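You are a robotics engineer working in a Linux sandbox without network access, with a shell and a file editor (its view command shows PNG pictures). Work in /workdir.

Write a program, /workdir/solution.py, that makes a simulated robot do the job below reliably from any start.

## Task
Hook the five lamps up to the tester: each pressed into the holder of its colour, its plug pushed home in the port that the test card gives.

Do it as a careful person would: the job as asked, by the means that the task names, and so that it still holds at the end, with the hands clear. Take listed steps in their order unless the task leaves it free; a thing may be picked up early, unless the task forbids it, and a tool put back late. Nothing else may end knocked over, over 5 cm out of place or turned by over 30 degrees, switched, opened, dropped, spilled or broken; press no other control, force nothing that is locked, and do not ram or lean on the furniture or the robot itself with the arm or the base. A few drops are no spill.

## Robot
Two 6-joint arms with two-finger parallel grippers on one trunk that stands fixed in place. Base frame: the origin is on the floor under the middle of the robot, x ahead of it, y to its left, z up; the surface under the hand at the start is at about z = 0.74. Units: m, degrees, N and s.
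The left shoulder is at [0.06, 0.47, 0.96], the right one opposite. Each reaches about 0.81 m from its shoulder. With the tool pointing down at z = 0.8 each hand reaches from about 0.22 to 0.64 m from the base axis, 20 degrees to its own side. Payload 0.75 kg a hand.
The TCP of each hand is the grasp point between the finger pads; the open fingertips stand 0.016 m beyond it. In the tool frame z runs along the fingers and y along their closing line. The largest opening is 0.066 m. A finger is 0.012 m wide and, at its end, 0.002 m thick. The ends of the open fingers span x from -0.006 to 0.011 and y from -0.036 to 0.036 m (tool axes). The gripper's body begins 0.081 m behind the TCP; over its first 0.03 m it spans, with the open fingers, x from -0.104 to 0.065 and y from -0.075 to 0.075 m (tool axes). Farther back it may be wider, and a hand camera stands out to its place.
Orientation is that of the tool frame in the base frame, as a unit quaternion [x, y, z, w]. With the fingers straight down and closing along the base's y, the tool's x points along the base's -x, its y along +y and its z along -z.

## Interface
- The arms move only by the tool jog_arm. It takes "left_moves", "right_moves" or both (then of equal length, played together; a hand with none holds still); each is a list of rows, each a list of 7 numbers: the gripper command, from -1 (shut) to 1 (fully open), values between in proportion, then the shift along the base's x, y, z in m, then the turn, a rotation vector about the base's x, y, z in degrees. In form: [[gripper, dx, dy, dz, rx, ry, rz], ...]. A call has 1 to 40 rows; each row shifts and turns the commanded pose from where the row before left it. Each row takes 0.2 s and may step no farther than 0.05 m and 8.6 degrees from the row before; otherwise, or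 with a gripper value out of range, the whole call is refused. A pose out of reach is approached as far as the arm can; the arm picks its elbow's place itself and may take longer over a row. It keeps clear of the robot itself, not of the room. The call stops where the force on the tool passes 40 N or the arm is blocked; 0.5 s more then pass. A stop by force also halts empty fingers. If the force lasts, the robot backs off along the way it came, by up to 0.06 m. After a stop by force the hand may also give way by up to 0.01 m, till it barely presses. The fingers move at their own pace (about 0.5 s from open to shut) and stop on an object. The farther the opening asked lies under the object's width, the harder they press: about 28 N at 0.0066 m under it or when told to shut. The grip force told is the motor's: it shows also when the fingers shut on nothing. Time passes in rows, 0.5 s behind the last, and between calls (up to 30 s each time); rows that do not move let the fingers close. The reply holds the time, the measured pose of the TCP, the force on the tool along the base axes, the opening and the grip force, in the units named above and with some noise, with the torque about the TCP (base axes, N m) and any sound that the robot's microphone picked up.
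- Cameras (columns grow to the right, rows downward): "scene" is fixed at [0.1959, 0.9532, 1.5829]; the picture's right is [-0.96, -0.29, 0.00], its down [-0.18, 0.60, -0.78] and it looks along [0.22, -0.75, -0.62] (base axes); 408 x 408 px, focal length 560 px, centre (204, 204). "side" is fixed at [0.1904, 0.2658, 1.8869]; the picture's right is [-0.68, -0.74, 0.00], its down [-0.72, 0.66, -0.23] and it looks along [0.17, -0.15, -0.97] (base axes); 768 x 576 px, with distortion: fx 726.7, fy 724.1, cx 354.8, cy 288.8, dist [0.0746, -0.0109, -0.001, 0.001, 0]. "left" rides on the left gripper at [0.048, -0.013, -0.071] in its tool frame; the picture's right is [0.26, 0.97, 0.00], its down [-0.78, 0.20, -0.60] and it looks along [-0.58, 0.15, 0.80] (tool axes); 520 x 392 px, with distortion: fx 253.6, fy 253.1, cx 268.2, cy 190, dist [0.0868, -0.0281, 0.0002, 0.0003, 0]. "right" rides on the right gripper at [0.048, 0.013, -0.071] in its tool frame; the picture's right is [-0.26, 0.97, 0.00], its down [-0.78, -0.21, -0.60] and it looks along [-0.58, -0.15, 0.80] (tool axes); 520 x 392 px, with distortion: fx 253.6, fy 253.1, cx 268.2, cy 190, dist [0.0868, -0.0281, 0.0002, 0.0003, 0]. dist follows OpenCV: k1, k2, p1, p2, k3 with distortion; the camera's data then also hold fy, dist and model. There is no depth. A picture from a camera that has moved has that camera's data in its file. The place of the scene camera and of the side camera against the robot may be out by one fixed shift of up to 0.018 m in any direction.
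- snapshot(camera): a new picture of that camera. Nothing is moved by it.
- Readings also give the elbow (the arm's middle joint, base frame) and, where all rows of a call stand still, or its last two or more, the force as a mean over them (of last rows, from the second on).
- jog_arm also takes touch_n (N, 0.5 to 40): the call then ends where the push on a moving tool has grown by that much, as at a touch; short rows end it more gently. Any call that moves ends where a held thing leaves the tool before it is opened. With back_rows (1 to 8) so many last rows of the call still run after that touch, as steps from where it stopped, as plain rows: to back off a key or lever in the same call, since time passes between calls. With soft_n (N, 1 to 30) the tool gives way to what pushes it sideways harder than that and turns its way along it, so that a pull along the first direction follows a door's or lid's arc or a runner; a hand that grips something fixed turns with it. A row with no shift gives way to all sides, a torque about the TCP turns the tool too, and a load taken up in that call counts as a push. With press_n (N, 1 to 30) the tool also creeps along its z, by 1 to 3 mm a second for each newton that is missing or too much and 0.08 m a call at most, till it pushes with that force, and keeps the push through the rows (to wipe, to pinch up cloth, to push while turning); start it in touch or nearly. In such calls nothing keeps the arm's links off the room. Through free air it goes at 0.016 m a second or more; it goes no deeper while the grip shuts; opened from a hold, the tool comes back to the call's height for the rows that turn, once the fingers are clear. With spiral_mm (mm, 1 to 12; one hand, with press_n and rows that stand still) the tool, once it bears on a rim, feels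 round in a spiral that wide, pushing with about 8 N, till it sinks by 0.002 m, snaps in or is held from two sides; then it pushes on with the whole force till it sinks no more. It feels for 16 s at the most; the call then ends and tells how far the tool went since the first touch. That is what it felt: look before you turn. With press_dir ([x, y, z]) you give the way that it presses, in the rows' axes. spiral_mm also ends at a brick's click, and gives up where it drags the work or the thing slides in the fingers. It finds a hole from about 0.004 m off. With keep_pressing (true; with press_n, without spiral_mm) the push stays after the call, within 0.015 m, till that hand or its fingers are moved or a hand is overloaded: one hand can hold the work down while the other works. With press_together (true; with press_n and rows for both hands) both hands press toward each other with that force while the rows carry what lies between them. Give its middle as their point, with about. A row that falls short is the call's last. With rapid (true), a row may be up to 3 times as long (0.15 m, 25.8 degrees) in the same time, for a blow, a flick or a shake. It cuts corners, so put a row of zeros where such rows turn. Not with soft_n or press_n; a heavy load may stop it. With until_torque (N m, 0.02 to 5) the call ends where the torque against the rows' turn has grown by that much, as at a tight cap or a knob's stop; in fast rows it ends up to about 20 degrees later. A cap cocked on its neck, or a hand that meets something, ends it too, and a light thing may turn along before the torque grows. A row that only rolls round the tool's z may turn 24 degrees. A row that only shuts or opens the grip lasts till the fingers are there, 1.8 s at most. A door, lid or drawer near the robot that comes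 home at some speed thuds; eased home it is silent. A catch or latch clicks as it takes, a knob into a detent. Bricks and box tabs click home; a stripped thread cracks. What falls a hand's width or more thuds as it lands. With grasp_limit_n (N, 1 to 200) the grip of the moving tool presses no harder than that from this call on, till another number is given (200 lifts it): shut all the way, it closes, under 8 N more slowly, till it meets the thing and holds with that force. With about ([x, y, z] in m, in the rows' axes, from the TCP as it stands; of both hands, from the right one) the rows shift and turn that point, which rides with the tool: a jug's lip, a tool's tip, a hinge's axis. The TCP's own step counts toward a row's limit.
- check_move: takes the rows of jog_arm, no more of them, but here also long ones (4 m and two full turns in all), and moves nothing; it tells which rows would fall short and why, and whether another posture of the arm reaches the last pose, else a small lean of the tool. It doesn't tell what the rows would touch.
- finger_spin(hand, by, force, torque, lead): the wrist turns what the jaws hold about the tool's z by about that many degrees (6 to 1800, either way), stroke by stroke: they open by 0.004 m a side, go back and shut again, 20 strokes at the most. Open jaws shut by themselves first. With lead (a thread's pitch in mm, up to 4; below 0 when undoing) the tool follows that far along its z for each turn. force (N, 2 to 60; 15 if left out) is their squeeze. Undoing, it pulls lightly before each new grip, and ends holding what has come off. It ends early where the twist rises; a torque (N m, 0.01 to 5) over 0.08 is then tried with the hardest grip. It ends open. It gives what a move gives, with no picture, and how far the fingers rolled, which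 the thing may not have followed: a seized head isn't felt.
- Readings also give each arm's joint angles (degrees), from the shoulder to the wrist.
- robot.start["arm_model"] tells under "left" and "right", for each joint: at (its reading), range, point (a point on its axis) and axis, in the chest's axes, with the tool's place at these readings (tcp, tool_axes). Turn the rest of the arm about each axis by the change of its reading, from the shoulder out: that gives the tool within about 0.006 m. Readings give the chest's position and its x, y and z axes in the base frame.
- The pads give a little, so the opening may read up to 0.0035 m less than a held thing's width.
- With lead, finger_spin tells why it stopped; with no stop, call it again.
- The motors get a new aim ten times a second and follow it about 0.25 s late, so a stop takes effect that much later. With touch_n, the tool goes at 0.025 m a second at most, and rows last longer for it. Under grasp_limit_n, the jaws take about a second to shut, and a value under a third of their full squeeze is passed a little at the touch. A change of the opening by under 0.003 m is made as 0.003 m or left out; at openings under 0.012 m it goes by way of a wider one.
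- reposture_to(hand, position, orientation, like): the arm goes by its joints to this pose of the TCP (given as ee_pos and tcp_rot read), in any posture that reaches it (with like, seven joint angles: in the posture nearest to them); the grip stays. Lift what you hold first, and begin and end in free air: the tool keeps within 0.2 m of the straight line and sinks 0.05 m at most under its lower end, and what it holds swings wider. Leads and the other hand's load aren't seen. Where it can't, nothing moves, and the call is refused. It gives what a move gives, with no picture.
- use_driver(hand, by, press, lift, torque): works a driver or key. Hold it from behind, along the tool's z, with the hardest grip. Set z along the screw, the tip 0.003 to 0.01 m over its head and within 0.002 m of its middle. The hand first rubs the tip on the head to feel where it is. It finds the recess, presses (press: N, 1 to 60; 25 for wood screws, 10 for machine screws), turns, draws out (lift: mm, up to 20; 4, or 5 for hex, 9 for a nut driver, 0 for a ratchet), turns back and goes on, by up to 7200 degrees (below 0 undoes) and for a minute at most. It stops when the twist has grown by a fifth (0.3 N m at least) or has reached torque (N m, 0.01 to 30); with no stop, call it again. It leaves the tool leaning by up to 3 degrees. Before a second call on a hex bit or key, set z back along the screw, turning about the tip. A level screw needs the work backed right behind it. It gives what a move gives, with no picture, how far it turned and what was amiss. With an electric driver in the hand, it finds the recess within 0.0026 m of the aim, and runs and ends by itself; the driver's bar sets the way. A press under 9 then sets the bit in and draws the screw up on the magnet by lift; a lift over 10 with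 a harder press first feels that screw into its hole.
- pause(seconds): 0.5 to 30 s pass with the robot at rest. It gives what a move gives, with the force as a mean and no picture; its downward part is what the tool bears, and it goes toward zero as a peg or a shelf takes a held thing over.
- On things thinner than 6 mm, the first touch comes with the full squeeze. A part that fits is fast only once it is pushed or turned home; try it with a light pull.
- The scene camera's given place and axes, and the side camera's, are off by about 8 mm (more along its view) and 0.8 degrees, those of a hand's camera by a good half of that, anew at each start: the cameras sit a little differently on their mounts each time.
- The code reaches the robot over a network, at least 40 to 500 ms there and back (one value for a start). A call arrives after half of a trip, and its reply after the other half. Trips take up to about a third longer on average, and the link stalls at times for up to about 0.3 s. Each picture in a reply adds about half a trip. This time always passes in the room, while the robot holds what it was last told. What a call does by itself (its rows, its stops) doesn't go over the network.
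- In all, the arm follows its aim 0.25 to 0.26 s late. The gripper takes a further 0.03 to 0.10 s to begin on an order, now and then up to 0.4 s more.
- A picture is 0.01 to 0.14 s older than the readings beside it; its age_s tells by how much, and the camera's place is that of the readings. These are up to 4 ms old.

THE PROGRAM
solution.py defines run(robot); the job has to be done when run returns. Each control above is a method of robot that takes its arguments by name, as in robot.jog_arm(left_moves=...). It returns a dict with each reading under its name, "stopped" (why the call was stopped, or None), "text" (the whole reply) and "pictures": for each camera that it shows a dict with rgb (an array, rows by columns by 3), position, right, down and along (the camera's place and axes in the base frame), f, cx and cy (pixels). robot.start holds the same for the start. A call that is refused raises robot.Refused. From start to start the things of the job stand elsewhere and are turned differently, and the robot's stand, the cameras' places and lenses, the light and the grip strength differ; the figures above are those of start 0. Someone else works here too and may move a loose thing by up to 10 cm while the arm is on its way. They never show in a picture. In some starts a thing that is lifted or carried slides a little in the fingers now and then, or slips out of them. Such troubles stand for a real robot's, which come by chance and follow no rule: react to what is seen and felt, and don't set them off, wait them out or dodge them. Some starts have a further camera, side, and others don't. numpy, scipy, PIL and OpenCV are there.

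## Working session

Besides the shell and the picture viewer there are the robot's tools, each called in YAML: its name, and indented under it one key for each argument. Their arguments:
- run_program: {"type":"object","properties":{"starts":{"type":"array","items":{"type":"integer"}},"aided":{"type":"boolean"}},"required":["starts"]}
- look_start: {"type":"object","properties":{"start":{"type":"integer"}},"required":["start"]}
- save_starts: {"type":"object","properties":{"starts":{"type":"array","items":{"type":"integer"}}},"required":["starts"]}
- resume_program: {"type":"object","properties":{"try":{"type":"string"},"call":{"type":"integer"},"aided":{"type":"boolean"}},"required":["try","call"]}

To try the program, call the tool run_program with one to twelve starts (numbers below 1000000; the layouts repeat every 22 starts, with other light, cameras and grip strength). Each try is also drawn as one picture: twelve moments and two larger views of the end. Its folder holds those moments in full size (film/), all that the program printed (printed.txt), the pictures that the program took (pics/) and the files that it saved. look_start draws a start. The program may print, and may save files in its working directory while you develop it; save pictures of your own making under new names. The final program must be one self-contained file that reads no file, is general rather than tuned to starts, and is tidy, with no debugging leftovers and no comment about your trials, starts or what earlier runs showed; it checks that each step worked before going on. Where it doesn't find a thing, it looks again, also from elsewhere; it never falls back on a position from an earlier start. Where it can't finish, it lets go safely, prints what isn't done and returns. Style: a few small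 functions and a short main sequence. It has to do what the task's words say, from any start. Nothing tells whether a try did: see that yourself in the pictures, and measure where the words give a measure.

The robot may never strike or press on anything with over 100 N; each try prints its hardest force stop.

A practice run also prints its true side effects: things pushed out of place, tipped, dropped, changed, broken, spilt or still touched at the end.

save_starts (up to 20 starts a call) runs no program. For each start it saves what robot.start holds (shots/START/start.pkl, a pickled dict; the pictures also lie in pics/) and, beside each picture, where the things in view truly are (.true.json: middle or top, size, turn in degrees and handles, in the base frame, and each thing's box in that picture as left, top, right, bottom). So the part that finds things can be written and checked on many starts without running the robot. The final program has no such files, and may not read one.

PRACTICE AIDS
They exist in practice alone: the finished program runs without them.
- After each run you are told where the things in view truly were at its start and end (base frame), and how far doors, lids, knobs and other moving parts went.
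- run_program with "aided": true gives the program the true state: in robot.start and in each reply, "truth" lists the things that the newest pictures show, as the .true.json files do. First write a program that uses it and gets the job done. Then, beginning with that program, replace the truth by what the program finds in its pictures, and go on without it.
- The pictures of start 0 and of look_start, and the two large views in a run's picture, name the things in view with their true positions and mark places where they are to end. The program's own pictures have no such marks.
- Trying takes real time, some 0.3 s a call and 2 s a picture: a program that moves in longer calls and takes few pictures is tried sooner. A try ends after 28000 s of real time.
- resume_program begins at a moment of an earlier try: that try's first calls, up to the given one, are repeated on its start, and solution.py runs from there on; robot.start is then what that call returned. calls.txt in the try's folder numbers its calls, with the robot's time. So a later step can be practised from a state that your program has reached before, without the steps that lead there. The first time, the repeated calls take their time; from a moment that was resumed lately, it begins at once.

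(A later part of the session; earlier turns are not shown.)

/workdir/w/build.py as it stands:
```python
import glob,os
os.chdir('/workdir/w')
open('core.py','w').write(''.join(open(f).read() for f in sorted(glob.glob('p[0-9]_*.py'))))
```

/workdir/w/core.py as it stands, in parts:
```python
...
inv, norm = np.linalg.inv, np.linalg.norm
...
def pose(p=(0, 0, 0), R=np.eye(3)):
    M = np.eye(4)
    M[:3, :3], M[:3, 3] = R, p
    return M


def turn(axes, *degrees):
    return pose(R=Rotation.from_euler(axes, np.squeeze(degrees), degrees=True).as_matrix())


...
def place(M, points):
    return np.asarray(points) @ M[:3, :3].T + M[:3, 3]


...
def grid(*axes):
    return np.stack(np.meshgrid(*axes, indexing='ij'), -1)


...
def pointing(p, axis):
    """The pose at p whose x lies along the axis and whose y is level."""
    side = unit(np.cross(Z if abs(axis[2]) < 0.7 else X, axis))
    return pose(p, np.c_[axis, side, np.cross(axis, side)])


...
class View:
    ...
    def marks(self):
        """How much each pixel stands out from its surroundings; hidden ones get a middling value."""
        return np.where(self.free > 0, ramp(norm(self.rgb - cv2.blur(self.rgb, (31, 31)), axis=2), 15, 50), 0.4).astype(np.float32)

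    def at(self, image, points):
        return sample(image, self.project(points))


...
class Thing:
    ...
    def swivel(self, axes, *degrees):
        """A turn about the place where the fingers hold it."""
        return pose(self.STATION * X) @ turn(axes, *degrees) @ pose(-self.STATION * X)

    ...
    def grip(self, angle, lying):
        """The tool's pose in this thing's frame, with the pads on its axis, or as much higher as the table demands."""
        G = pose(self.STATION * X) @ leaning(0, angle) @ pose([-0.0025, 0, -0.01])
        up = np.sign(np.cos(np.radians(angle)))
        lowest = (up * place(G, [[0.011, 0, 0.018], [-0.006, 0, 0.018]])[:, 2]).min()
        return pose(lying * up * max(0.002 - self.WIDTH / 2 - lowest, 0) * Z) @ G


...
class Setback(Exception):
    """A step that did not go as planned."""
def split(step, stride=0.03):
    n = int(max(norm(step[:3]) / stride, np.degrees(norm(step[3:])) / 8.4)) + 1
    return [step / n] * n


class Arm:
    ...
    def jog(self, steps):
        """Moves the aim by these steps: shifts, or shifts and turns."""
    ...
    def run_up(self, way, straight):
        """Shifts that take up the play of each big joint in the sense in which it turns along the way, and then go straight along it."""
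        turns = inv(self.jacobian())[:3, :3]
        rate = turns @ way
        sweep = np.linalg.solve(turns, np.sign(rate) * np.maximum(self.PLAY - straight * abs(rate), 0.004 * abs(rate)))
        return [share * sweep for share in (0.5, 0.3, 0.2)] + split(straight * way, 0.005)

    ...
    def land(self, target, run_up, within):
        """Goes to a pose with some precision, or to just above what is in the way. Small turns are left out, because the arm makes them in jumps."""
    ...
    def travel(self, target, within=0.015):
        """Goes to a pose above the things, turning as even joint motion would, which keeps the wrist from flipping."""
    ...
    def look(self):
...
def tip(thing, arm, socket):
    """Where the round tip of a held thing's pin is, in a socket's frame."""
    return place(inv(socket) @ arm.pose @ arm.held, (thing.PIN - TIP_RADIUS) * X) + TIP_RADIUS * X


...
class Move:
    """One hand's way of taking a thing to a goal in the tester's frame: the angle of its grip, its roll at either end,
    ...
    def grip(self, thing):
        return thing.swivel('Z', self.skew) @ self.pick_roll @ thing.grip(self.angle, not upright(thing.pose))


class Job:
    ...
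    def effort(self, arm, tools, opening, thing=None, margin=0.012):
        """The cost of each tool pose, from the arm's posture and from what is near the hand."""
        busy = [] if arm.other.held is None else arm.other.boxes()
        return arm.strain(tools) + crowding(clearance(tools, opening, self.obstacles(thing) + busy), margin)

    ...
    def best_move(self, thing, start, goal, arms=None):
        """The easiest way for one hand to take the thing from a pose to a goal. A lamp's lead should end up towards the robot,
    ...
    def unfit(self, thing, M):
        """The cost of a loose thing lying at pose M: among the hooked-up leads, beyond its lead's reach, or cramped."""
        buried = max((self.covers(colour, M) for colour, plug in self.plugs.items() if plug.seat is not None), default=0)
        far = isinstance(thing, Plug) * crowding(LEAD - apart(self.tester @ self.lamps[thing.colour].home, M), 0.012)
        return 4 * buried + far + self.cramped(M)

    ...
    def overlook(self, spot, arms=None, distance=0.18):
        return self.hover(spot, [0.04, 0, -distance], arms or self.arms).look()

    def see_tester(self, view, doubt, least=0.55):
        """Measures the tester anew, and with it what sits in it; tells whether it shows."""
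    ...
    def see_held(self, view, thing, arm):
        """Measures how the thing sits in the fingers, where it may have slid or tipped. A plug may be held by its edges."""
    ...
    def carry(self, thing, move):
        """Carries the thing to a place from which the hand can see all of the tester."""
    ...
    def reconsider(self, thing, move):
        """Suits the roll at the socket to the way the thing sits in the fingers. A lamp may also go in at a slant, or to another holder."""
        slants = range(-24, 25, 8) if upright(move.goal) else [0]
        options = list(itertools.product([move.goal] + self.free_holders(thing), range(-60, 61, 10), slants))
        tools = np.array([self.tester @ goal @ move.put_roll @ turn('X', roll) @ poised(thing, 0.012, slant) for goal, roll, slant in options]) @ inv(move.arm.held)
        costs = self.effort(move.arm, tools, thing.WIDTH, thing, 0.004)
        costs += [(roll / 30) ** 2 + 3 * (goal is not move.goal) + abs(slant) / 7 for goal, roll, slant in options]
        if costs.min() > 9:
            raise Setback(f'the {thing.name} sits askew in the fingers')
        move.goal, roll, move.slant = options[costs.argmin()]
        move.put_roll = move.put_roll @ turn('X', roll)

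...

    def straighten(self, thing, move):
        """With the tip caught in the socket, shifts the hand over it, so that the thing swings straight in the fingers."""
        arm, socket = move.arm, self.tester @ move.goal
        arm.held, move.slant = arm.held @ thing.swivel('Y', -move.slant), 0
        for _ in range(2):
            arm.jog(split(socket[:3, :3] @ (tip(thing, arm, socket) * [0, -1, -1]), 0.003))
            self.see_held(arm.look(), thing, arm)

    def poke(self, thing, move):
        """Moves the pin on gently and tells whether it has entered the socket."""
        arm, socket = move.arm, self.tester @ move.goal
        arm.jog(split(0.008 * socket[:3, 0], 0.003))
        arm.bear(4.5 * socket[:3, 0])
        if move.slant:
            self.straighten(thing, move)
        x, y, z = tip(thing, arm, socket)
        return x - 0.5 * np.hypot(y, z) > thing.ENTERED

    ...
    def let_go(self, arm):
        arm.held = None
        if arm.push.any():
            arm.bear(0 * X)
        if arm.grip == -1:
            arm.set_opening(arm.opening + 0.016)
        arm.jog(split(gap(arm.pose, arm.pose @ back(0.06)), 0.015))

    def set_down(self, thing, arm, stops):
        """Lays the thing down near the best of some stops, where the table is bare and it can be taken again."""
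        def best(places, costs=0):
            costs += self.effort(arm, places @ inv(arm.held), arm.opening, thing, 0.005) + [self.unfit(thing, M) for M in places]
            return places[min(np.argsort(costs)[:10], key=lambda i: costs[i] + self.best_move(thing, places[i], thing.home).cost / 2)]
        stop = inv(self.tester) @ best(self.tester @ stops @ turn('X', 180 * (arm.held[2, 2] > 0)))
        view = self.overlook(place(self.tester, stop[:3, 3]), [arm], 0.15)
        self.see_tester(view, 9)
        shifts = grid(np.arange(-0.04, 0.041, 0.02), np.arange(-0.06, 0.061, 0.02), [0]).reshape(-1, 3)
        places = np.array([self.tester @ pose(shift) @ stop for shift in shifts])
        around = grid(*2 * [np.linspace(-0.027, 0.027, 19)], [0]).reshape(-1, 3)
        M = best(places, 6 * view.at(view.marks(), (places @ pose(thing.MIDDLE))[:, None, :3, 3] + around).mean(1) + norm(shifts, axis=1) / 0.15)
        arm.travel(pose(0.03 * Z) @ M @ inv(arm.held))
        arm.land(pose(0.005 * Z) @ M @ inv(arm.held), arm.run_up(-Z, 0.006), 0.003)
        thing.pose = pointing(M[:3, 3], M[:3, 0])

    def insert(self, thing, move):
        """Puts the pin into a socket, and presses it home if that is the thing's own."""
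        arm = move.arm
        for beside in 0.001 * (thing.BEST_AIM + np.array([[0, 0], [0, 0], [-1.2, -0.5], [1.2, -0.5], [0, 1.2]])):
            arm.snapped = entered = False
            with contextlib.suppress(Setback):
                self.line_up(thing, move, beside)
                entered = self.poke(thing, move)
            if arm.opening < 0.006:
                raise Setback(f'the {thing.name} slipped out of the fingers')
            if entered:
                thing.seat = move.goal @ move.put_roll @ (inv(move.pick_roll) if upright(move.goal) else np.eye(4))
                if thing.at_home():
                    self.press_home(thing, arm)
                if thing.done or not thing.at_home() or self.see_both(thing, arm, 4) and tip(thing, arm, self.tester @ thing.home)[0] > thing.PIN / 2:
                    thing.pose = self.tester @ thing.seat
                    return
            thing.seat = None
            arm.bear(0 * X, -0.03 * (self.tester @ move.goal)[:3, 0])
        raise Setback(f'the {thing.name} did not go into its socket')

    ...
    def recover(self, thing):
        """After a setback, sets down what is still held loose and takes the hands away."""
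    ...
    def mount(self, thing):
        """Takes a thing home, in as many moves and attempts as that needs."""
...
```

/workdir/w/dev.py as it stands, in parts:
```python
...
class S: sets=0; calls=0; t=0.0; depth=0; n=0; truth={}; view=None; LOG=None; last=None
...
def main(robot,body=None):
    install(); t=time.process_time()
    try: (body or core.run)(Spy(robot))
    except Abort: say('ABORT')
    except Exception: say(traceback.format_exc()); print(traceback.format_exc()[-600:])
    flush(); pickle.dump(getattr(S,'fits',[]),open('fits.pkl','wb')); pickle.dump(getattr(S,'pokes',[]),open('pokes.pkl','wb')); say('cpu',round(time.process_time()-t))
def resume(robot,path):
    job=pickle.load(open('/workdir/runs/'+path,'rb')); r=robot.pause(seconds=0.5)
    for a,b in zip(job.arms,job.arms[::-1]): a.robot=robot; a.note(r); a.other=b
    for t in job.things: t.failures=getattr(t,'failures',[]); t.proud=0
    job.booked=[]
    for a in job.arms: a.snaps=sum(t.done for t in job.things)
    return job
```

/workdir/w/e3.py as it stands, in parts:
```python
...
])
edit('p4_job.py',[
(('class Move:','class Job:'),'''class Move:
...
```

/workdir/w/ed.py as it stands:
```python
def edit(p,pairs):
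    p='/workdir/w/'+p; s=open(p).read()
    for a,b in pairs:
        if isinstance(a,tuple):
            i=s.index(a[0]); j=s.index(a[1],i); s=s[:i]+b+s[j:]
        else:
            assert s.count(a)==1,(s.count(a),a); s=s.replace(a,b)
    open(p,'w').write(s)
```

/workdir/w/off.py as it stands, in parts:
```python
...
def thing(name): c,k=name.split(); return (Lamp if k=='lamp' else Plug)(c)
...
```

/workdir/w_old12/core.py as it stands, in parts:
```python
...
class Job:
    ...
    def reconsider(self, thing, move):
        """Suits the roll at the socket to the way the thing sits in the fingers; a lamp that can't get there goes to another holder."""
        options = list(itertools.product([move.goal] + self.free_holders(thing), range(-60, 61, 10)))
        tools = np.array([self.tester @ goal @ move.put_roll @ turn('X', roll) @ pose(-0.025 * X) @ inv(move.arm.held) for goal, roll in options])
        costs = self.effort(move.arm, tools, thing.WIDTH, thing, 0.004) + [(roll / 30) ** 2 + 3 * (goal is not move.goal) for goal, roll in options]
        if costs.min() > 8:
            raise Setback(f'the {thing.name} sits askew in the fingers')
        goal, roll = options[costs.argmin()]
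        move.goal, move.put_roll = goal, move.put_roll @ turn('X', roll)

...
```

resume_program:
  try: "043_start163"
  call: 33
  aided: true

```text
start 163: the program ran to its end; ended at 213 s after 79 calls; force stops 1, the hardest at 40 N; side effects: none; picture: runs/045_start163/film.png
truly, at the start (base frame, m): orange lamp lead middle [0.454, 0.171, 0.747]; orange plate lamp middle [0.593, 0.188, 0.774], turned -104.0 degrees; orange lamp plug middle [0.379, 0.036, 0.746], turned -106.0 degrees; red lamp lead middle [0.384, -0.252, 0.747]; red plate lamp middle [0.537, -0.276, 0.774], turned -90.0 degrees; red lamp plug middle [0.312, -0.132, 0.746], turned -97.0 degrees; white lamp lead middle [0.458, 0.328, 0.747]; white plate lamp middle [0.621, 0.295, 0.774], turned -104.0 degrees; white lamp plug middle [0.327, 0.276, 0.746], turned 48.0 degrees; blue lamp lead middle [0.371, -0.324, 0.747]; blue plate lamp middle [0.538, -0.331, 0.774], turned -90.0 degrees; blue lamp plug middle [0.257, -0.242, 0.746], turned 123.0 degrees; green lamp lead middle [0.453, 0.255, 0.747]; green plate lamp middle [0.607, 0.241, 0.774], turned -104.0 degrees; green lamp plug middle [0.353, 0.156, 0.746], turned -97.0 degrees; lamp tester middle [0.533, -0.059, 0.768], turned -105.0 degrees
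truly, at the end (base frame, m): orange lamp lead middle [0.444, 0.085, 0.761]; orange plate lamp middle [0.558, 0.034, 0.809], turned -136.0 degrees; orange lamp plug middle [0.322, -0.005, 0.746], turned -49.0 degrees; red lamp lead middle [0.384, -0.252, 0.747]; red plate lamp middle [0.537, -0.276, 0.774], turned -90.0 degrees; red lamp plug middle [0.312, -0.132, 0.746], turned -97.0 degrees; white lamp lead middle [0.458, 0.329, 0.747]; white plate lamp middle [0.621, 0.295, 0.774], turned -106.0 degrees; white lamp plug middle [0.327, 0.276, 0.746], turned 28.0 degrees; blue lamp lead middle [0.371, -0.324, 0.747]; blue plate lamp middle [0.538, -0.331, 0.774], turned -90.0 degrees; blue lamp plug middle [0.257, -0.242, 0.746], turned 123.0 degrees; green lamp lead middle [0.452, 0.256, 0.747]; green plate lamp middle [0.605, 0.242, 0.774], turned -106.0 degrees; green lamp plug middle [0.353, 0.156, 0.746], turned -82.0 degrees; lamp tester middle [0.533, -0.059, 0.768], turned -105.0 degrees
truly, parts that move: brown kit mailer right inner wall turns from 90 (shut) to 0 (open) degrees: 0 at the start, 0 to 0 on the way, 0 at the end
```

```bash
cd /workdir/w; cat ../runs/045_start163/log.txt | grep -v "fit " | cut -c1-200 | head -60
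```

```text
   3   106   #1 look left [482.  69. 893.] [ 48.  30.  86. -28.  32.  46.]
   3   106   see_held -> [10.6 -0.3 4.3 -0.0 -26.0 -0.1]
   3   106   reconsider left cost 3.50 angle 125 skew 0 rolls 0,10 goal (0,96,2 h0 e-90) slant -16
   5   108   #2 look left [539.  15. 895.] [ 47.  53.  41. -12.  61.  21.]
   5   108   see_held -> [10.7 -0.4 4.6 0.1 -26.3 -0.4]
   8   115   land -> off [-0.2 -0.2 -2.0 0.3 0.5 0.5] z860 w3.0 k3.6 (-34.9 -1N) (-5.3 4N) (3.1 3N) (-2.0 4N)
   9   115   #3 look left [551.  25. 863.] [ 46.  56.  42. -15.  58.  24.]
   9   115   see_held -> [10.9 -0.5 5.1 0.1 -26.5 -0.6]
  10   118   land -> off [-1.1 -0.4 -0.8 0.5 0.4 0.3] z859 w3.0 k3.1 (-3.7 4N) (-0.8 3N)
  11   118   #4 look left [548.  25. 860.] [ 46.  55.  44. -15.  57.  24.]
  11   118   see_held -> [10.8 -0.4 4.7 0.0 -26.4 -0.4]
  18   129  #5 look left [550.  23. 853.] [ 46.  56.  44. -15.  56.  24.]
  18   129  see_held -> [9.3 -0.6 7.2 0.0 -34.1 -0.5]
  18   129  poked tip [-1.705 -2.32   6.424] axis [-4.657 23.448] F [-10.8   9.4  12. ] [0.557, 0.034, 0.82] 24
  20   131  #6 look left [558.  20. 855.] [ 46.  59.  38. -14.  58.  24.]
  20   131  see_held -> [11.9 -0.4 2.8 0.1 -20.1 -0.5]
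  20   131  moved tip [-0.311 -2.179  8.886] axis [-2.421 10.475] F [-11.1   9.7  12.7] [0.563, 0.031, 0.821] 9
  22   132  #7 look left [562.  18. 855.] [ 46.  60.  34. -14.  60.  23.]
  22   132  see_held -> [12.3 -0.4 0.4 0.1 -13.9 -0.3]
  22   132  moved tip [-0.07 -1.87  9.25] axis [-1.282  4.454] F [-9.9  9.9 11.3] [0.565, 0.03, 0.821] 3
  24   133  #8 look left [564.  18. 855.] [ 45.  61.  33. -14.  60.  23.]
  24   133  see_held -> [12.4 -0.4 -0.8 0.1 -11.1 -0.4]
  24   133  moved tip [ 0.371 -1.739  9.299] axis [-0.935  1.817] F [-10.1   9.4  11.3] [0.566, 0.03, 0.821] 1
  26   134  #9 look left [565.  17. 855.] [ 45.  62.  32. -14.  61.  23.]
  26   134  see_held -> [12.6 -0.4 -1.3 0.1 -9.5 -0.4]
  26   134  moved tip [ 0.416 -1.5    9.545] axis [-0.501  0.049] F [-11.5   9.9  12. ] [0.567, 0.029, 0.821] 1
  26   134  poke MISS (-0.9 0.4 0.2) (0.4 -1.5 9.5) q56,44 slip 11,-26
  29   139   #10 look left [491.  50. 899.] [ 49.  38.  68. -18.  51.  30.]
  29   139   see_held -> [12.1 -0.3 0.5 0.1 -15.1 -0.2]
  29   139   reconsider left cost 3.50 angle 125 skew 0 rolls 0,10 goal (0,96,2 h0 e-90) slant -8
  31   141   #11 look left [547.  19. 909.] [ 46.  51.  44. -15.  57.  23.]
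  31   141   see_held -> [12.1 -0.3 0.5 0.1 -15.1 -0.1]
  33   146   land -> off [0.1 0.5 0.5 0.4 0.7 0.7] z862 w3.0 k2.3 (-46.7 -2N) (-5.2 3N) (0.5 4N)
  34   146   #12 look left [554.  24. 862.] [ 46.  54.  48. -16.  51.  25.]
  34   146   see_held -> [12.5 -0.4 1.3 0.1 -15.3 -0.6]
  41   157  #13 look left [551.  22. 854.] [ 46.  53.  50. -17.  49.  27.]
  41   157  see_held -> [11.2 -0.7 4.8 0.1 -25.9 -1.0]
  41   157  poked tip [-1.304 -2.221  8.083] axis [-4.763 19.035] F [ 5.3 -7.3 11.3] [0.56, 0.034, 0.82] 19
  43   158  #14 look left [556.  20. 855.] [ 46.  55.  46. -16.  51.  26.]
  43   158  see_held -> [12.1 -0.6 2.2 0.1 -18.5 -0.9]
  43   158  moved tip [-0.891 -2.121  9.53 ] axis [-3.475 11.972] F [-11.1   9.1  10.4] [0.563, 0.032, 0.821] 11
  45   160  #15 look left [563.  17. 855.] [ 46.  57.  42. -16.  53.  25.]
  45   160  see_held -> [12.7 -0.5 -1.5 0.2 -8.7 -0.8]
  45   160  moved tip [-0.234 -1.905 10.781] axis [-1.618  2.32 ] F [-10.3   9.6  11. ] [0.567, 0.03, 0.821] 2
  47   161  #16 look left [564.  17. 855.] [ 46.  58.  41. -16.  54.  25.]
  47   161  see_held -> [12.9 -0.5 -2.0 0.2 -7.3 -0.7]
  47   161  moved tip [ 0.067 -1.508 10.651] axis [-1.147  0.879] F [-10.4   9.3  10.6] [0.568, 0.03, 0.821] 1
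  49   162  #17 look left [564.  17. 855.] [ 46.  58.  41. -16.  54.  25.]
  49   162  see_held -> [12.8 -0.5 -2.0 0.2 -7.3 -0.7]
  49   162  moved tip [-0.009 -1.475 10.679] axis [-1.121  0.843] F [-9.9 10.3 10.7] [0.568, 0.03, 0.821] 1
  49   162  poke MISS (-5.4 0.6 1.0) (-0.0 -1.5 10.7) q53,49 slip 13,-15
  52   167   #18 look left [488.  48. 912.] [ 50.  36.  71. -21.  48.  33.]
  52   167   see_held -> [12.4 -0.4 -0.6 0.2 -12.1 -0.4]
  52   167   reconsider left cost 3.50 angle 125 skew 0 rolls 0,20 goal (0,96,2 h0 e-90) slant 0
  54   169   #19 look left [553.  14. 909.] [45. 59. 25. -7. 70.  7.]
  54   169   see_held -> [12.2 -0.4 -0.7 0.1 -12.4 -0.3]
  57   176   land -> off [-0.7 -1.3 1.8 -0.9 -0.8 0.3] z861 w3.0 k19.9 (-48.7 -2N) (7.4 1N) (7.0 -2N) (1.8 -3N)
  58   176   #20 look left [561.  24. 859.] [44. 64. 25. -8. 69.  9.]
  58   176   see_held -> [12.4 -0.5 0.3 0.2 -14.0 -0.7]
  64   186  poke in (-1.7 -0.9 -1.6) (8.9 -0.5 -3.3) q62,30 slip 12,-14
```

```bash
cd /workdir/w; python3 - <<'E'
from ed import edit
edit('p4_job.py',[
(("    def straighten(self","    def poke(self"),'''    def straighten(self, thing, move):
        """Swings a slanting lamp back in the fingers: while its pin stands on the tester, the hand shifts till it slants the other way."""
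        arm, socket = move.arm, self.tester @ move.goal @ move.put_roll
        for _ in range(4):
            self.see_held(arm.look(), thing, arm)
            if tip(thing, arm, socket)[0] > thing.ENTERED:
                break
            swing = arm.pose @ arm.held - socket @ turn('Y', -10 * np.sign(move.slant))
            arm.jog(split(0.025 * swing[:3, 0] * [1, 1, 0], 0.003))
        move.slant = 0

'''),
("+ abs(slant) / 7 for","+ np.sqrt(abs(slant)) / 2.5 for"),
("if costs.min() > 9:\n            raise Setback(f'the {thing.name} sits","if costs.min() > 8:\n            raise Setback(f'the {thing.name} sits"),
(("    def set_down(","    def insert("),'''    def set_down(self, thing, arm, stops):
        """Lays the thing down near the best of some stops, where the table is bare and it can be taken again, as flat as the grip allows."""
        def best(places, costs=0):
            pitches = np.arange(0, 91, 15)
            rests = [pose(max((thing.PIN - thing.STATION) * np.sin(np.radians(pitch)) - thing.WIDTH / 2, 0) * Z) @ thing.swivel('YX', pitch, roll)
                     for roll in (0, 180) for pitch in pitches]
            tools = places[:, None] @ rests @ inv(arm.held)
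            efforts = self.effort(arm, tools.reshape(-1, 4, 4), arm.opening, thing, 0.005).reshape(len(places), -1) + np.tile(pitches, 2) / 60
            costs += efforts.min(1) + [self.unfit(thing, M) for M in places]
            i = min(np.argsort(costs)[:10], key=lambda i: costs[i] + self.best_move(thing, places[i], thing.home).cost / 2)
            return places[i], tools[i, efforts[i].argmin()]
        stop = inv(self.tester) @ best(self.tester @ stops)[0]
        view = self.overlook(place(self.tester, stop[:3, 3]), [arm], 0.15)
        self.see_tester(view, 9)
        shifts = grid(np.arange(-0.04, 0.041, 0.02), np.arange(-0.06, 0.061, 0.02), [0]).reshape(-1, 3)
        places = np.array([self.tester @ pose(shift) @ stop for shift in shifts])
        around = grid(*2 * [np.linspace(-0.027, 0.027, 19)], [0]).reshape(-1, 3)
        M, tool = best(places, 6 * view.at(view.marks(), (places @ pose(thing.MIDDLE))[:, None, :3, 3] + around).mean(1) + norm(shifts, axis=1) / 0.15)
        arm.travel(pose(0.03 * Z) @ tool)
        arm.land(pose(0.005 * Z) @ tool, arm.run_up(-Z, 0.006), 0.003)
        thing.pose = pointing(M[:3, 3], M[:3, 0])

'''),
])
E
python3 build.py; python3 lint.py
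cd ..; cat > w/held.py <<'E'
import dev
from core import *
def make(state,name,side,angle,r0,r1,lying=False,then='insert'):
    def body(robot):
        job=dev.resume(robot,state)
        c,k=name.split(); t=(job.lamps if k=='lamp' else job.plugs)[c]; a=job.arms[side]
        m=Move(3.5,a,t.home,angle,0,r0,r1)
        a.grip=-1.0; a.held=inv(t.grip(angle,lying)); dev.S.held=a.held; t.handled=True
        try:
            if then=='insert': job.insert(t,m); job.let_go(a)
            else: job.carry(t,m); raise Setback('x')
        except Setback: job.recover(t)
        job.mount(t)
    return lambda robot: dev.main(robot,body)
E
cat > solution.py <<'E'
import sys; sys.path.insert(0,'/workdir/w')
import held
run=held.make('043_start163/state_20.pkl','orange lamp',0,125,0,10)
E
```

```text
finger_model unused {'eye'}
read_digits unused {'middle'}
unknown attrs set()
never used set()
1431 lines, longest 190
```

resume_program:
  try: "043_start163"
  call: 33
  aided: true

```text
start 163: the program ran to its end; ended at 163 s after 46 calls; force stops 0; side effects: none; picture: runs/046_start163/film.png
truly, at the start (base frame, m): orange lamp lead middle [0.454, 0.171, 0.747]; orange plate lamp middle [0.593, 0.188, 0.774], turned -104.0 degrees; orange lamp plug middle [0.379, 0.036, 0.746], turned -106.0 degrees; red lamp lead middle [0.384, -0.252, 0.747]; red plate lamp middle [0.537, -0.276, 0.774], turned -90.0 degrees; red lamp plug middle [0.312, -0.132, 0.746], turned -97.0 degrees; white lamp lead middle [0.458, 0.328, 0.747]; white plate lamp middle [0.621, 0.295, 0.774], turned -104.0 degrees; white lamp plug middle [0.327, 0.276, 0.746], turned 48.0 degrees; blue lamp lead middle [0.371, -0.324, 0.747]; blue plate lamp middle [0.538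, -0.331, 0.774], turned -90.0 degrees; blue lamp plug middle [0.257, -0.242, 0.746], turned 123.0 degrees; green lamp lead middle [0.453, 0.255, 0.747]; green plate lamp middle [0.607, 0.241, 0.774], turned -104.0 degrees; green lamp plug middle [0.353, 0.156, 0.746], turned -97.0 degrees; lamp tester middle [0.533, -0.059, 0.768], turned -105.0 degrees
truly, at the end (base frame, m): orange lamp lead middle [0.436, 0.084, 0.763]; orange plate lamp middle [0.558, 0.034, 0.807], turned -122.0 degrees; orange lamp plug middle [0.321, -0.006, 0.746], turned -45.0 degrees; red lamp lead middle [0.384, -0.252, 0.747]; red plate lamp middle [0.537, -0.276, 0.774], turned -90.0 degrees; red lamp plug middle [0.312, -0.132, 0.746], turned -97.0 degrees; white lamp lead middle [0.458, 0.329, 0.747]; white plate lamp middle [0.621, 0.295, 0.774], turned -106.0 degrees; white lamp plug middle [0.327, 0.276, 0.746], turned 28.0 degrees; blue lamp lead middle [0.371, -0.324, 0.747]; blue plate lamp middle [0.538, -0.331, 0.774], turned -90.0 degrees; blue lamp plug middle [0.257, -0.242, 0.746], turned 123.0 degrees; green lamp lead middle [0.452, 0.256, 0.747]; green plate lamp middle [0.605, 0.242, 0.774], turned -106.0 degrees; green lamp plug middle [0.353, 0.156, 0.746], turned -82.0 degrees; lamp tester middle [0.533, -0.059, 0.768], turned -105.0 degrees
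```

```bash
cd /workdir/w; cat ../runs/046_start163/log.txt | grep -v "fit \| look " | cut -c1-200 | head -40; cat > ../solution.py <<'E'
import sys; sys.path.insert(0,'/workdir/w')
import held
run=held.make('043_start163/state_20.pkl','orange lamp',0,125,0,10,then='down')
E
```

```text
   3   106   see_held -> [10.6 -0.3 4.3 -0.0 -26.0 -0.1]
   3   106   reconsider left cost 3.50 angle 125 skew 0 rolls 0,10 goal (0,96,2 h0 e-90) slant -16
   5   108   see_held -> [10.8 -0.5 4.5 0.1 -26.3 -0.5]
   7   113   land -> off [-0.3 -0.3 -0.4 0.4 0.4 0.3] z861 w3.0 k3.5 (-34.9 -1N) (-3.3 3N) (-0.4 4N)
   8   113   see_held -> [13.0 -2.0 5.1 0.8 -25.4 -3.7]
   9   116   land -> off [-0.6 0.3 1.4 -0.2 0.2 -0.0] z861 w3.0 k3.3 (-0.5 4N) (1.4 3N)
  10   116   see_held -> [13.1 -2.2 5.3 1.0 -25.5 -4.4]
  17   127  see_held -> [12.4 -2.1 6.6 0.8 -29.1 -4.1]
  19   128  see_held -> [15.1 -1.8 -1.1 1.3 -9.3 -3.5]
  21   130  see_held -> [15.7 -1.6 -4.0 1.5 -0.8 -3.0]
  23   130  see_held -> [16.0 -1.6 -4.7 1.6 1.8 -3.1]
  24   132  poke MISS (-3.5 -0.8 -0.8) (1.6 -0.5 6.3) q56,43 slip 13,-25
  26   135      > left hand out of reach, approached as far as the arm can: row 2 (row 2: the arm is stretched; short by 0.018 m and 0.0 degrees)
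  28   136   see_held -> [15.1 -1.7 -3.4 1.4 -4.6 -2.9]
  30   138   see_held -> [15.5 -1.6 -3.1 1.4 -4.3 -2.8]
  32   143   land -> off [-0.9 0.6 -0.9 0.1 -0.1 0.2] z867 w3.0 k2.7 (-44.0 -2N) (-3.8 3N) (-0.9 2N)
  33   143   see_held -> [15.3 -1.8 -2.9 1.4 -5.0 -3.3]
  34   145   land -> off [0.1 0.7 0.8 0.8 0.1 0.1] z864 w3.0 k2.3 (-3.9 2N) (0.8 4N)
  35   145   see_held -> [15.3 -1.8 -2.9 1.4 -4.9 -3.2]
  41   156  poke in (-2.3 -0.5 -1.0) (11.9 -0.8 -2.6) q54,49 slip 15,-5
  43   158     > heard: snap
  44   160  push SNAP 9.1N 11.9 12.7 13.6 (13.6 -2.1 -2.0) F [11 17]
  46   163 mount (done) orange lamp
  46   163 cpu 5
```

resume_program:
  try: "043_start163"
  call: 33
  aided: true

```text
start 163: the program ran to its end; ended at 233 s after 60 calls; force stops 0; side effects: none; picture: runs/047_start163/film.png
truly, at the start (base frame, m): orange lamp lead middle [0.454, 0.171, 0.747]; orange plate lamp middle [0.593, 0.188, 0.774], turned -104.0 degrees; orange lamp plug middle [0.379, 0.036, 0.746], turned -106.0 degrees; red lamp lead middle [0.384, -0.252, 0.747]; red plate lamp middle [0.537, -0.276, 0.774], turned -90.0 degrees; red lamp plug middle [0.312, -0.132, 0.746], turned -97.0 degrees; white lamp lead middle [0.458, 0.328, 0.747]; white plate lamp middle [0.621, 0.295, 0.774], turned -104.0 degrees; white lamp plug middle [0.327, 0.276, 0.746], turned 48.0 degrees; blue lamp lead middle [0.371, -0.324, 0.747]; blue plate lamp middle [0.538, -0.331, 0.774], turned -90.0 degrees; blue lamp plug middle [0.257, -0.242, 0.746], turned 123.0 degrees; green lamp lead middle [0.453, 0.255, 0.747]; green plate lamp middle [0.607, 0.241, 0.774], turned -104.0 degrees; green lamp plug middle [0.353, 0.156, 0.746], turned -97.0 degrees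; lamp tester middle [0.533, -0.059, 0.768], turned -105.0 degrees
truly, at the end (base frame, m): orange lamp lead middle [0.436, 0.064, 0.763]; orange plate lamp middle [0.558, 0.034, 0.807], turned -74.0 degrees; orange lamp plug middle [0.323, -0.022, 0.746], turned -40.0 degrees; red lamp lead middle [0.384, -0.252, 0.747]; red plate lamp middle [0.537, -0.276, 0.774], turned -90.0 degrees; red lamp plug middle [0.312, -0.132, 0.746], turned -97.0 degrees; white lamp lead middle [0.458, 0.329, 0.747]; white plate lamp middle [0.621, 0.295, 0.774], turned -106.0 degrees; white lamp plug middle [0.327, 0.276, 0.746], turned 28.0 degrees; blue lamp lead middle [0.371, -0.324, 0.747]; blue plate lamp middle [0.538, -0.331, 0.774], turned -90.0 degrees; blue lamp plug middle [0.257, -0.242, 0.746], turned 123.0 degrees; green lamp lead middle [0.452, 0.256, 0.747]; green plate lamp middle [0.605, 0.242, 0.774], turned -106.0 degrees; green lamp plug middle [0.353, 0.156, 0.746], turned 158.0 degrees; lamp tester middle [0.533, -0.059, 0.768], turned -105.0 degrees
```

```bash
cd /workdir/w; cat ../runs/047_start163/log.txt | grep -v "fit " | cut -c1-200 | head -60
```

```text
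   3   106 #1 look left [482.  68. 893.] [ 48.  30.  86. -27.  32.  46.]
   3   106 see_held -> [10.6 -0.3 4.3 -0.0 -26.1 -0.1]
   3   106 recover 
   4   109  set_down 
   6   112   #2 look left [357.  32. 909.] [ 60.  34.  70. -10.  70.  63.]
   9   122   land -> off [0.5 -0.1 0.4 -0.8 -0.7 0.0] z791 w3.0 k1.8 (-22.7 4N) (2.4 7N) (0.4 5N)
   9   122  set_down -> (418,-25,756 h-17 e4)
  11   124 mount =========== orange lamp
  11   124  find orange lamp
  14   136   #3 look right [350. -32. 927.] [ 60.  34.  67. -10.  76.  62.]
  14   136  find -> (436,-6,745 h20 e3) true [0.418, -0.008, 0.751] tilt 90 rel [-124.   19.  -17.]
  14   136  plan -> left cost 3.26 angle 130 skew -26 rolls 80,50 goal (0,96,2 h0 e-90)
  17   151   #4 look left [375. -13. 835.] [ 65.  48.  63. -28.  64. -78.]
  17   151   plan -> left cost 2.98 angle 150 skew 0 rolls 70,50 goal (0,96,2 h0 e-90)
  17   151  approach -> left cost 2.98 angle 150 skew 0 rolls 70,50 goal (0,96,2 h0 e-90)
  19   158   land -> off [-0.5 0.5 -0.4 -0.6 -0.5 0.3] z792 w6.0 k1.3 (-43.6 3N) (6.6 3N) (-0.4 4N)
  20   158   #5 look left [384. -20. 792.] [ 67.  48.  78. -53.  42. -58.]
  21   160   land -> off [-0.4 -0.5 0.1 -0.9 0.6 -0.7] z767 w1.8 k1.6 (-25.6 4N) (0.1 4N)
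  22   161  pick -> opening 0.0192 off [1.2 0.0 0.4 0.0 -0.0 0.0]
  28   180   laid (298,20,746 h178 e0)
  30   187     #6 look left [504. 114. 879.] [  27.   32.  103.  106.   36. -133.]
  30   187     see_held -> [-0.7 -0.3 0.2 0.0 -2.0 0.2]
  32   191     #7 look left [481. 123. 848.] [  29.   31.  106.  100.   31. -129.]
  32   191     see_held -> [-0.8 -0.3 0.5 0.0 -2.0 0.1]
  34   193     #8 look left [525.  35. 850.] [  35.   43.   82.   79.   26. -101.]
  34   193     see_held -> [-0.7 -0.4 0.1 0.0 -1.9 -0.0]
  36   198     land -> off [-0.9 -1.0 -0.2 0.3 0.8 0.2] z831 w3.0 k1.5 (-19.2 3N) (-4.2 4N) (-0.2 3N)
  37   198     #9 look left [539.  35. 832.] [  35.   47.   80.   87.   24. -110.]
  37   198     see_held -> [-0.3 -0.7 -1.9 0.0 -0.9 -0.2]
  40   202    poke MISS (-2.7 -0.2 -0.1) (1.0 -1.0 0.6) q47,80 slip -0,-1
  44   209     #10 look left [485. 122. 854.] [  29.   31.  107.  105.   31. -133.]
  44   209     see_held -> [-0.5 -0.6 -0.4 0.0 -5.3 -0.2]
  44   209     reconsider left cost 2.98 angle 150 skew 0 rolls 70,60 goal (0,96,2 h0 e-90) slant 0
  46   211     #11 look left [530.  38. 851.] [ 33.  46.  74.  63.  37. -91.]
  46   211     see_held -> [-0.6 -0.6 0.2 -0.0 -5.9 -0.2]
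  48   215     land -> off [-0.3 1.5 0.4 0.3 0.8 1.0] z831 w3.0 k1.2 (-20.5 3N) (-4.4 4N) (0.4 3N)
  49   215     #12 look left [543.  33. 831.] [ 33.  50.  70.  64.  35. -94.]
  49   215     see_held -> [-0.6 -0.8 0.0 0.0 -6.0 -0.4]
  54   224    poke in (-1.2 0.8 -0.3) (11.9 0.7 -2.7) q50,71 slip -1,-6
  57   229       > heard: snap
  58   231    push SNAP 11.4N 11.9 12.4 13.6 14.4 (14.4 0.7 -2.1) F [ 9 12 18]
  60   233 cpu 19
```

```bash
cd /workdir/w; cat > ../solution.py <<'E'
import sys; sys.path.insert(0,'/workdir/w')
import held
run=held.make('043_start172/state_337.pkl','white lamp',0,125,40,50)
E
```

```text
(no output)
```

resume_program:
  try: "043_start172"
  call: 366
  aided: true

```text
start 172: the program ran to its end; ended at 908 s after 39 calls; force stops 0; side effects: none; picture: runs/048_start172/film.png
truly, at the start (base frame, m): orange lamp lead middle [0.421, 0.161, 0.747]; orange plate lamp middle [0.534, 0.245, 0.774], turned -75.0 degrees; orange lamp plug middle [0.422, 0.006, 0.746], turned -76.0 degrees; red lamp lead middle [0.444, -0.241, 0.747]; red plate lamp middle [0.585, -0.306, 0.774], turned -105.0 degrees; red lamp plug middle [0.406, -0.106, 0.746], turned -112.0 degrees; white lamp lead middle [0.347, 0.3, 0.747]; white plate lamp middle [0.505, 0.351, 0.774], turned -75.0 degrees; white lamp plug middle [0.259, 0.19, 0.746], turned 77.0 degrees; blue lamp lead middle [0.412, -0.307, 0.747]; blue plate lamp middle [0.57, -0.359, 0.774], turned -105.0 degrees; blue lamp plug middle [0.324, -0.197, 0.746], turned 108.0 degrees; green lamp lead middle [0.378, 0.234, 0.747]; green plate lamp middle [0.519, 0.298, 0.774], turned -75.0 degrees; green lamp plug middle [0.34, 0.098, 0.746], turned -67.0 degrees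; lamp rack middle [0.519, 0.298, 0.751], turned -75.0 degrees
truly, at the end (base frame, m): orange lamp lead middle [0.408, 0.047, 0.765]; orange plate lamp middle [0.523, 0.058, 0.807], turned -101.0 degrees; orange lamp plug middle [0.448, -0.034, 0.766], turned -87.0 degrees; red lamp lead middle [0.438, 0.046, 0.764]; red plate lamp middle [0.52, 0.01, 0.807], turned -67.0 degrees; red lamp plug middle [0.454, 0.062, 0.766], turned 84.0 degrees; white lamp lead middle [0.389, -0.01, 0.765]; white plate lamp middle [0.517, -0.038, 0.807], turned -80.0 degrees; white lamp plug middle [0.286, -0.012, 0.746], turned -15.0 degrees; blue lamp lead middle [0.402, -0.053, 0.763]; blue plate lamp middle [0.514, -0.086, 0.807], turned -89.0 degrees; blue lamp plug middle [0.448, 0.014, 0.766], turned -97.0 degrees; green lamp lead middle [0.42, -0.076, 0.769]; green plate lamp middle [0.511, -0.134, 0.807], turned -108.0 degrees; green lamp plug middle [0.445, -0.082, 0.766], turned -68.0 degrees; lamp tester middle [0.517, -0.038, 0.768], turned -94.0 degrees
truly, parts that move: brown kit mailer right inner wall turns from 90 (shut) to 0 (open) degrees: 0 at the start, 0 to 0 on the way, 0 at the end; brown kit mailer right front ear turns from 90 (shut) to 0 (open) degrees: -0 at the start, -0 to -0 on the way, -0 at the end
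```

```bash
cd /workdir/w; cat ../runs/048_start172/log.txt | grep -v "fit " | cut -c1-200 | head -40; cat > ../solution.py <<'E'
import sys; sys.path.insert(0,'/workdir/w')
import held
run=held.make('043_start163/state_20.pkl','orange lamp',0,145,-80,-10,True)
E
```

```text
   4   856   #1 look left [461.  20. 897.] [ 47.  32.  83.  11.  27. -15.]
   4   856   see_held -> [4.4 -0.2 2.3 0.0 -12.2 0.1]
   4   856   reconsider left cost 3.50 angle 125 skew 0 rolls 40,50 goal (0,0,2 h0 e-90) slant -8
   6   858   #2 look left [513. -33. 890.] [47. 51. 49.  6. 48. -5.]
   6   858   see_held -> [3.9 -0.4 1.8 -0.0 -12.7 0.3]
   8   863   land -> off [-1.5 -0.2 -2.2 -0.0 -0.0 0.0] z860 w3.0 k2.2 (-29.5 -1N) (-6.8 2N) (-2.2 3N)
   9   863   #3 look left [511. -41. 862.] [47. 54. 48.  8. 45. -7.]
   9   863   see_held -> [4.2 -0.3 2.1 -0.0 -12.6 0.2]
  16   875  #4 look left [510. -41. 853.] [47. 54. 51.  9. 41. -7.]
  16   875  see_held -> [3.2 -0.4 3.5 0.0 -18.3 0.2]
  18   877  #5 look left [515. -48. 853.] [47. 56. 45.  8. 44. -7.]
  18   877  see_held -> [3.7 -0.2 -0.5 -0.1 -4.2 0.5]
  20   879  #6 look left [518. -52. 852.] [47. 58. 42.  8. 45. -6.]
  20   879  see_held -> [3.6 -0.2 -2.4 -0.1 2.8 0.0]
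  22   880  #7 look left [519. -53. 852.] [47. 59. 41.  8. 46. -6.]
  22   880  see_held -> [3.5 -0.3 -3.2 -0.1 5.3 -0.2]
  23   881  poke MISS (-0.4 1.3 -1.6) (0.7 -8.3 5.5) q53,50 slip 4,-13
  26   888   #8 look left [448.  19. 905.] [ 48.  28.  91.  18.  17. -16.]
  26   888   see_held -> [3.1 -0.2 -2.0 -0.1 0.8 0.1]
  28   890   #9 look left [509. -38. 899.] [47. 47. 57.  8. 37. -7.]
  28   890   see_held -> [3.1 -0.2 -1.9 -0.1 0.5 0.3]
  31   897   land -> off [-0.5 1.1 -1.1 0.1 0.1 -0.3] z858 w3.0 k1.2 (-40.5 -0N) (0.8 2N) (-4.7 3N) (-1.1 3N)
  32   897   #10 look left [511. -44. 859.] [47. 51. 55. 10. 35. -9.]
  32   897   see_held -> [2.8 -0.3 -2.1 -0.1 0.1 0.6]
  35   903  poke in (-0.9 0.5 -0.5) (11.6 2.8 0.4) q51,58 slip 3,0
  36   904     > heard: snap
  37   905  push SNAP 6.8N 11.6 12.6 (12.6 2.8 0.5) F [14]
  39   908 mount (done) white lamp
  39   908 cpu 4
```

resume_program:
  try: "043_start163"
  call: 97
  aided: true

```text
start 163: the program ran to its end; ended at 441 s after 89 calls; force stops 5, the hardest at 66 N; side effects: lamp orange is still touched; lamp orange lead is still touched; picture: runs/049_start163/film.png
truly, at the start (base frame, m): orange lamp lead middle [0.454, 0.171, 0.747]; orange plate lamp middle [0.593, 0.188, 0.774], turned -104.0 degrees; orange lamp plug middle [0.379, 0.036, 0.746], turned -106.0 degrees; red lamp lead middle [0.384, -0.252, 0.747]; red plate lamp middle [0.537, -0.276, 0.774], turned -90.0 degrees; red lamp plug middle [0.312, -0.132, 0.746], turned -97.0 degrees; white lamp lead middle [0.458, 0.328, 0.747]; white plate lamp middle [0.621, 0.295, 0.774], turned -104.0 degrees; white lamp plug middle [0.327, 0.276, 0.746], turned 48.0 degrees; blue lamp lead middle [0.371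, -0.324, 0.747]; blue plate lamp middle [0.538, -0.331, 0.774], turned -90.0 degrees; blue lamp plug middle [0.257, -0.242, 0.746], turned 123.0 degrees; green lamp lead middle [0.453, 0.255, 0.747]; green plate lamp middle [0.607, 0.241, 0.774], turned -104.0 degrees; green lamp plug middle [0.353, 0.156, 0.746], turned -97.0 degrees; lamp tester middle [0.533, -0.059, 0.768], turned -105.0 degrees
truly, at the end (base frame, m): orange lamp lead middle [0.507, 0.053, 0.826]; orange plate lamp middle [0.55, 0.035, 0.861], turned -69.0 degrees; orange lamp plug middle [0.551, 0.063, 0.824], turned -79.0 degrees; red lamp lead middle [0.384, -0.252, 0.747]; red plate lamp middle [0.537, -0.276, 0.774], turned -90.0 degrees; red lamp plug middle [0.312, -0.132, 0.746], turned -97.0 degrees; white lamp lead middle [0.456, 0.33, 0.747]; white plate lamp middle [0.621, 0.295, 0.774], turned -106.0 degrees; white lamp plug middle [0.31, 0.294, 0.746], turned 113.0 degrees; blue lamp lead middle [0.371, -0.324, 0.747]; blue plate lamp middle [0.538, -0.331, 0.774], turned -90.0 degrees; blue lamp plug middle [0.257, -0.242, 0.746], turned 123.0 degrees; green lamp lead middle [0.452, 0.256, 0.747]; green plate lamp middle [0.605, 0.242, 0.774], turned -106.0 degrees; green lamp plug middle [0.353, 0.156, 0.746], turned -85.0 degrees; lamp tester middle [0.533, -0.059, 0.768], turned -105.0 degrees
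truly, parts that move: brown kit mailer right inner wall turns from 90 (shut) to 0 (open) degrees: 0 at the start, 0 to 0 on the way, 0 at the end
```

```bash
cd /workdir/w; cat ../runs/049_start163/log.txt | grep -v "fit " | cut -c1-170 | head -40
```

```text
   4   246   #1 look left [445.  41. 860.] [ 62.  39.  89. -76.  46. 114.]
   4   246   see_held -> [0.1 -0.3 -10.0 0.0 24.4 -0.1]
   6   250   #2 look left [410.  30. 817.] [  69.   52.   95. -112.   66.  147.]
   6   250   see_held -> [-0.0 -0.5 -11.5 -0.1 25.9 -0.5]
   8   260   #3 look left [510.  -8. 879.] [  60.   56.   74. -118.   60.  139.]
   8   260   see_held -> [1.5 -0.5 -15.0 0.0 31.0 -0.2]
   8   260   !! SETBACK the tester does not show from near by
  10   271      > left hand out of reach, approached as far as the arm can: row 10 (row 10: the arm would meet the robot's body; short by 0.024 m and 0.0 degrees)
  11   272      > left hand out of reach, approached as far as the arm can: row 1 (row 1: the arm would meet the robot's body; short by 0.021 m and 0.0 degrees)
  12   273      > left hand out of reach, approached as far as the arm can: row 1 (row 1: the arm would meet the robot's body; short by 0.02 m and 0.0 degrees)
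  13   273      > left hand out of reach, approached as far as the arm can: row 1 (row 1: the arm would meet the robot's body; short by 0.02 m and 0.0 degrees)
  14   273   #4 look left [398.  20. 832.] [  71.   58.   91. -117.   80.  154.]
  14   273   see_held -> [1.4 -0.4 -15.7 0.3 32.2 0.7]
  14   273   reconsider left cost 3.50 angle 145 skew 0 rolls -80,0 goal (0,96,2 h0 e-90) slant 0
  16   283   #5 look left [518.  -5. 874.] [  57.   57.   79. -135.   62.  151.]
  16   283   see_held -> [1.5 -0.3 -15.6 0.3 31.2 0.8]
  16   283   !! SETBACK the tester does not show from near by
  20   295      > stopped in row 1 (left hand): the force on the tool passed its limit at 49 N (the readings are from after the stop); the commanded pose is now the measu
  20   295   !! SETBACK the left arm was stopped
  23   300      > stopped in row 1 (left hand): the force on the tool passed its limit at 40 N (the readings are from after the stop); the commanded pose is now the measu
  23   300   !! SETBACK the left arm was stopped
  26   305      > stopped in row 1 (left hand): the force on the tool passed its limit at 40 N (the readings are from after the stop); the commanded pose is now the measu
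  26   305   !! SETBACK the left arm was stopped
  27   307  !! SETBACK the orange lamp did not go into its socket
  27   307 recover 
  28   308  set_down 
  30   314   #6 look left [343.   1. 886.] [ 63.  41.  62. -10.  73.  66.]
  35   334      > stopped in row 7 (left hand): the force on the tool passed its limit at 40 N (the readings are from after the stop); the commanded pose is now the measu
  35   334   land -> off [-2.4 0.3 -8.5 0.8 1.0 -0.4] z750 w3.0 k1.3 (-31.8 2N) (-13.6 15N) (-12.9 22N) (-8.4 25N) (-8.5 2N)
  35   334   !! SETBACK the left arm was stopped
  37   336 mount =========== orange lamp
  37   336  find orange lamp
  40   342   #7 look left [345.  23. 932.] [61. 34. 65. -9. 76. 62.]
  40   342  find -> (426,-13,753 h27 e7) true [0.401, -0.01, 0.75] tilt 90 rel [-140.   13.  -18.]
  40   342  plan -> right cost 2.36 angle 130 skew 26 rolls -90,-40 goal (0,96,2 h0 e-90)
  44   359   #8 look right [366. -48. 840.] [  60.   29.   98.  -31.   33. -123.]
  44   359  approach -> right cost 2.32 angle 125 skew 26 rolls -90,-40 goal (0,96,2 h0 e-90)
  46   365   land -> off [-0.2 0.8 1.6 0.7 -0.3 -0.6] z786 w6.0 k1.5 (-54.8 4N) (5.2 4N) (1.6 4N)
  47   365   #9 look right [376. -26. 784.] [  60.   38.   94.  -40.   25. -118.]
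  48   368   land -> off [-0.2 -1.2 -0.1 0.9 -0.0 -0.5] z760 w1.8 k1.5 (-24.2 4N) (-0.1 5N)
```

```bash
cd /workdir/w; cat ../runs/049_start163/log.txt | grep -v "fit " | cut -c1-170 | tail -n +41; cat > t85.py <<'E'
import glob,re,sys,numpy as np
rows=[]
for d in sorted(glob.glob('/workdir/runs/'+sys.argv[1])):
    L=open(d+'/log.txt').read().split('\n')
    for i,l in enumerate(L):
        if 'land ->' in l:
            st=[(float(a),float(b)) for a,b in re.findall(r'\((-?[\d.]+) (-?\d+)N\)',l)]
            nxt=next((x[10:].strip()[:60] for x in L[i+1:i+4] if x and '>' not in x[:20].replace('->','')),'')
            rows.append((max(b for a,b in st[1:]) if len(st)>1 else 0,d[-3:],l[:4],l[l.index(' z'):],nxt))
print(np.bincount([int(max(r[0],0)) for r in rows]))
for r in rows:
    if r[0]>=10: print(*r[1:])
E
python3 t85.py '043*' | cut -c1-170
```

```text
  49   369  pick -> opening 0.0197 off [1.6 0.0 -1.1 -0.0 -0.0 0.0]
  57   393   laid (308,-232,746 h-140 e0)
  59   395     #10 look right [470. -54. 896.] [ 52.  30.  87. -36.  32.  53.]
  59   395     see_held -> [0.1 -0.1 -8.8 0.0 25.1 -0.2]
  62   401     #11 look right [447. -11. 852.] [  59.   38.   96. -108.   30.  125.]
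  62   401     see_held -> [-0.3 0.1 -9.7 0.1 25.3 -0.0]
  64   403     #12 look right [541.  33. 865.] [ 53.  51.  66. -75.  24.  84.]
  64   403     see_held -> [-0.0 -0.0 -9.1 0.0 25.1 -0.3]
  64   403     !! SETBACK the tester does not show from near by
  68   410     #13 look right [444.  -6. 854.] [  60.   38.   95. -105.   30.  123.]
  68   410     see_held -> [-0.4 0.1 -10.1 0.1 26.0 0.1]
  70   412     #14 look right [544.  29. 864.] [ 53.  51.  66. -78.  24.  88.]
  70   412     see_held -> [-0.3 0.2 -10.0 0.1 25.6 0.1]
  70   412     !! SETBACK the tester does not show from near by
  74   419     #15 look right [446.  -6. 853.] [  60.   39.   95. -107.   31.  125.]
  74   419     see_held -> [-0.8 0.3 -11.3 0.1 26.4 0.1]
  76   421     #16 look right [542.  33. 866.] [ 53.  51.  66. -78.  24.  88.]
  76   421     see_held -> [-0.3 0.2 -10.1 0.1 25.7 0.1]
  76   421     !! SETBACK the tester does not show from near by
  80   427     #17 look right [445.  -7. 853.] [  60.   39.   95. -106.   31.  124.]
  80   427     see_held -> [-0.2 0.1 -9.5 0.0 25.1 -0.1]
  82   430     #18 look right [542.  33. 866.] [ 53.  51.  66. -74.  24.  84.]
  82   430     see_held -> [-0.6 0.2 -10.9 0.1 26.5 -0.1]
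  82   430     !! SETBACK the tester does not show from near by
  86   436     #19 look right [446.  -8. 852.] [  60.   39.   96. -109.   32.  127.]
  86   436     see_held -> [-0.7 0.3 -11.2 0.1 26.3 -0.0]
  88   438     #20 look right [540.  32. 865.] [ 53.  51.  67. -80.  24.  90.]
  88   438     see_held -> [-0.2 0.2 -9.5 0.1 25.0 -0.1]
  88   438     !! SETBACK the tester does not show from near by
  89   441    !! SETBACK the orange lamp did not go into its socket
  89   441  PRINT the orange lamp did not go into its socket; trying again
  89   441  recover 
  89   441 ABORT
  89   441 cpu 56
[  2   4  33 150 200  57   8   3   0   1   0   0   0   0   0   0   0   0
   0   0   0   0   1   0   2   0   1   1   3   0   1   0   0   1]
162  233  z752 w1.8 k1.8 (-35.1 3N) (-5.3 17N) (-5.3 22N) (-8.0 5N) pick -> opening 0.0111 off [-3.5 0.0 -7.3 -0.0 0.0 -0.0]
164  236  z758 w1.8 k2.2 (-25.6 4N) (-6.9 13N) (3.6 9N) (3.2 4N) (-8.1 24N) !! SETBACK the white plug was not gripped 0.0355 0.0
168  378  z815 w4.0 k1.4 (-33.9 4N) (-10.3 10N) (-8.1 14N) (-7.7 19N) (-6.3 24N) brace -7.0 F [-3.4 -2.5  1.9] at [-42. -42.  31.] [ 40.  48.
172  426  z764 w1.8 k1.1 (-24.5 2N) (-14.3 20N) (-13.7 28N) (-15.0 2N) !! SETBACK the left arm was stopped
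172  435  z759 w1.8 k1.1 (-34.5 3N) (-19.6 28N) (-20.6 0N) !! SETBACK the left arm was stopped
172  444  z760 w1.8 k1.1 (-31.4 2N) (-19.4 26N) (-20.4 1N) !! SETBACK the left arm was stopped
172  453  z759 w1.8 k1.1 (-35.8 4N) (-20.4 30N) (-21.5 1N) !! SETBACK the left arm was stopped
172  463  z761 w1.8 k1.1 (-43.2 3N) (-16.5 22N) (-15.4 33N) (-17.2 2N) !! SETBACK the left arm was stopped
172  472  z760 w1.8 k1.1 (-35.2 3N) (-19.1 28N) (-20.3 1N) !! SETBACK the left arm was stopped
172  481  z759 w1.8 k1.2 (-33.3 4N) (-19.6 27N) (-20.9 2N) !! SETBACK the left arm was stopped
```

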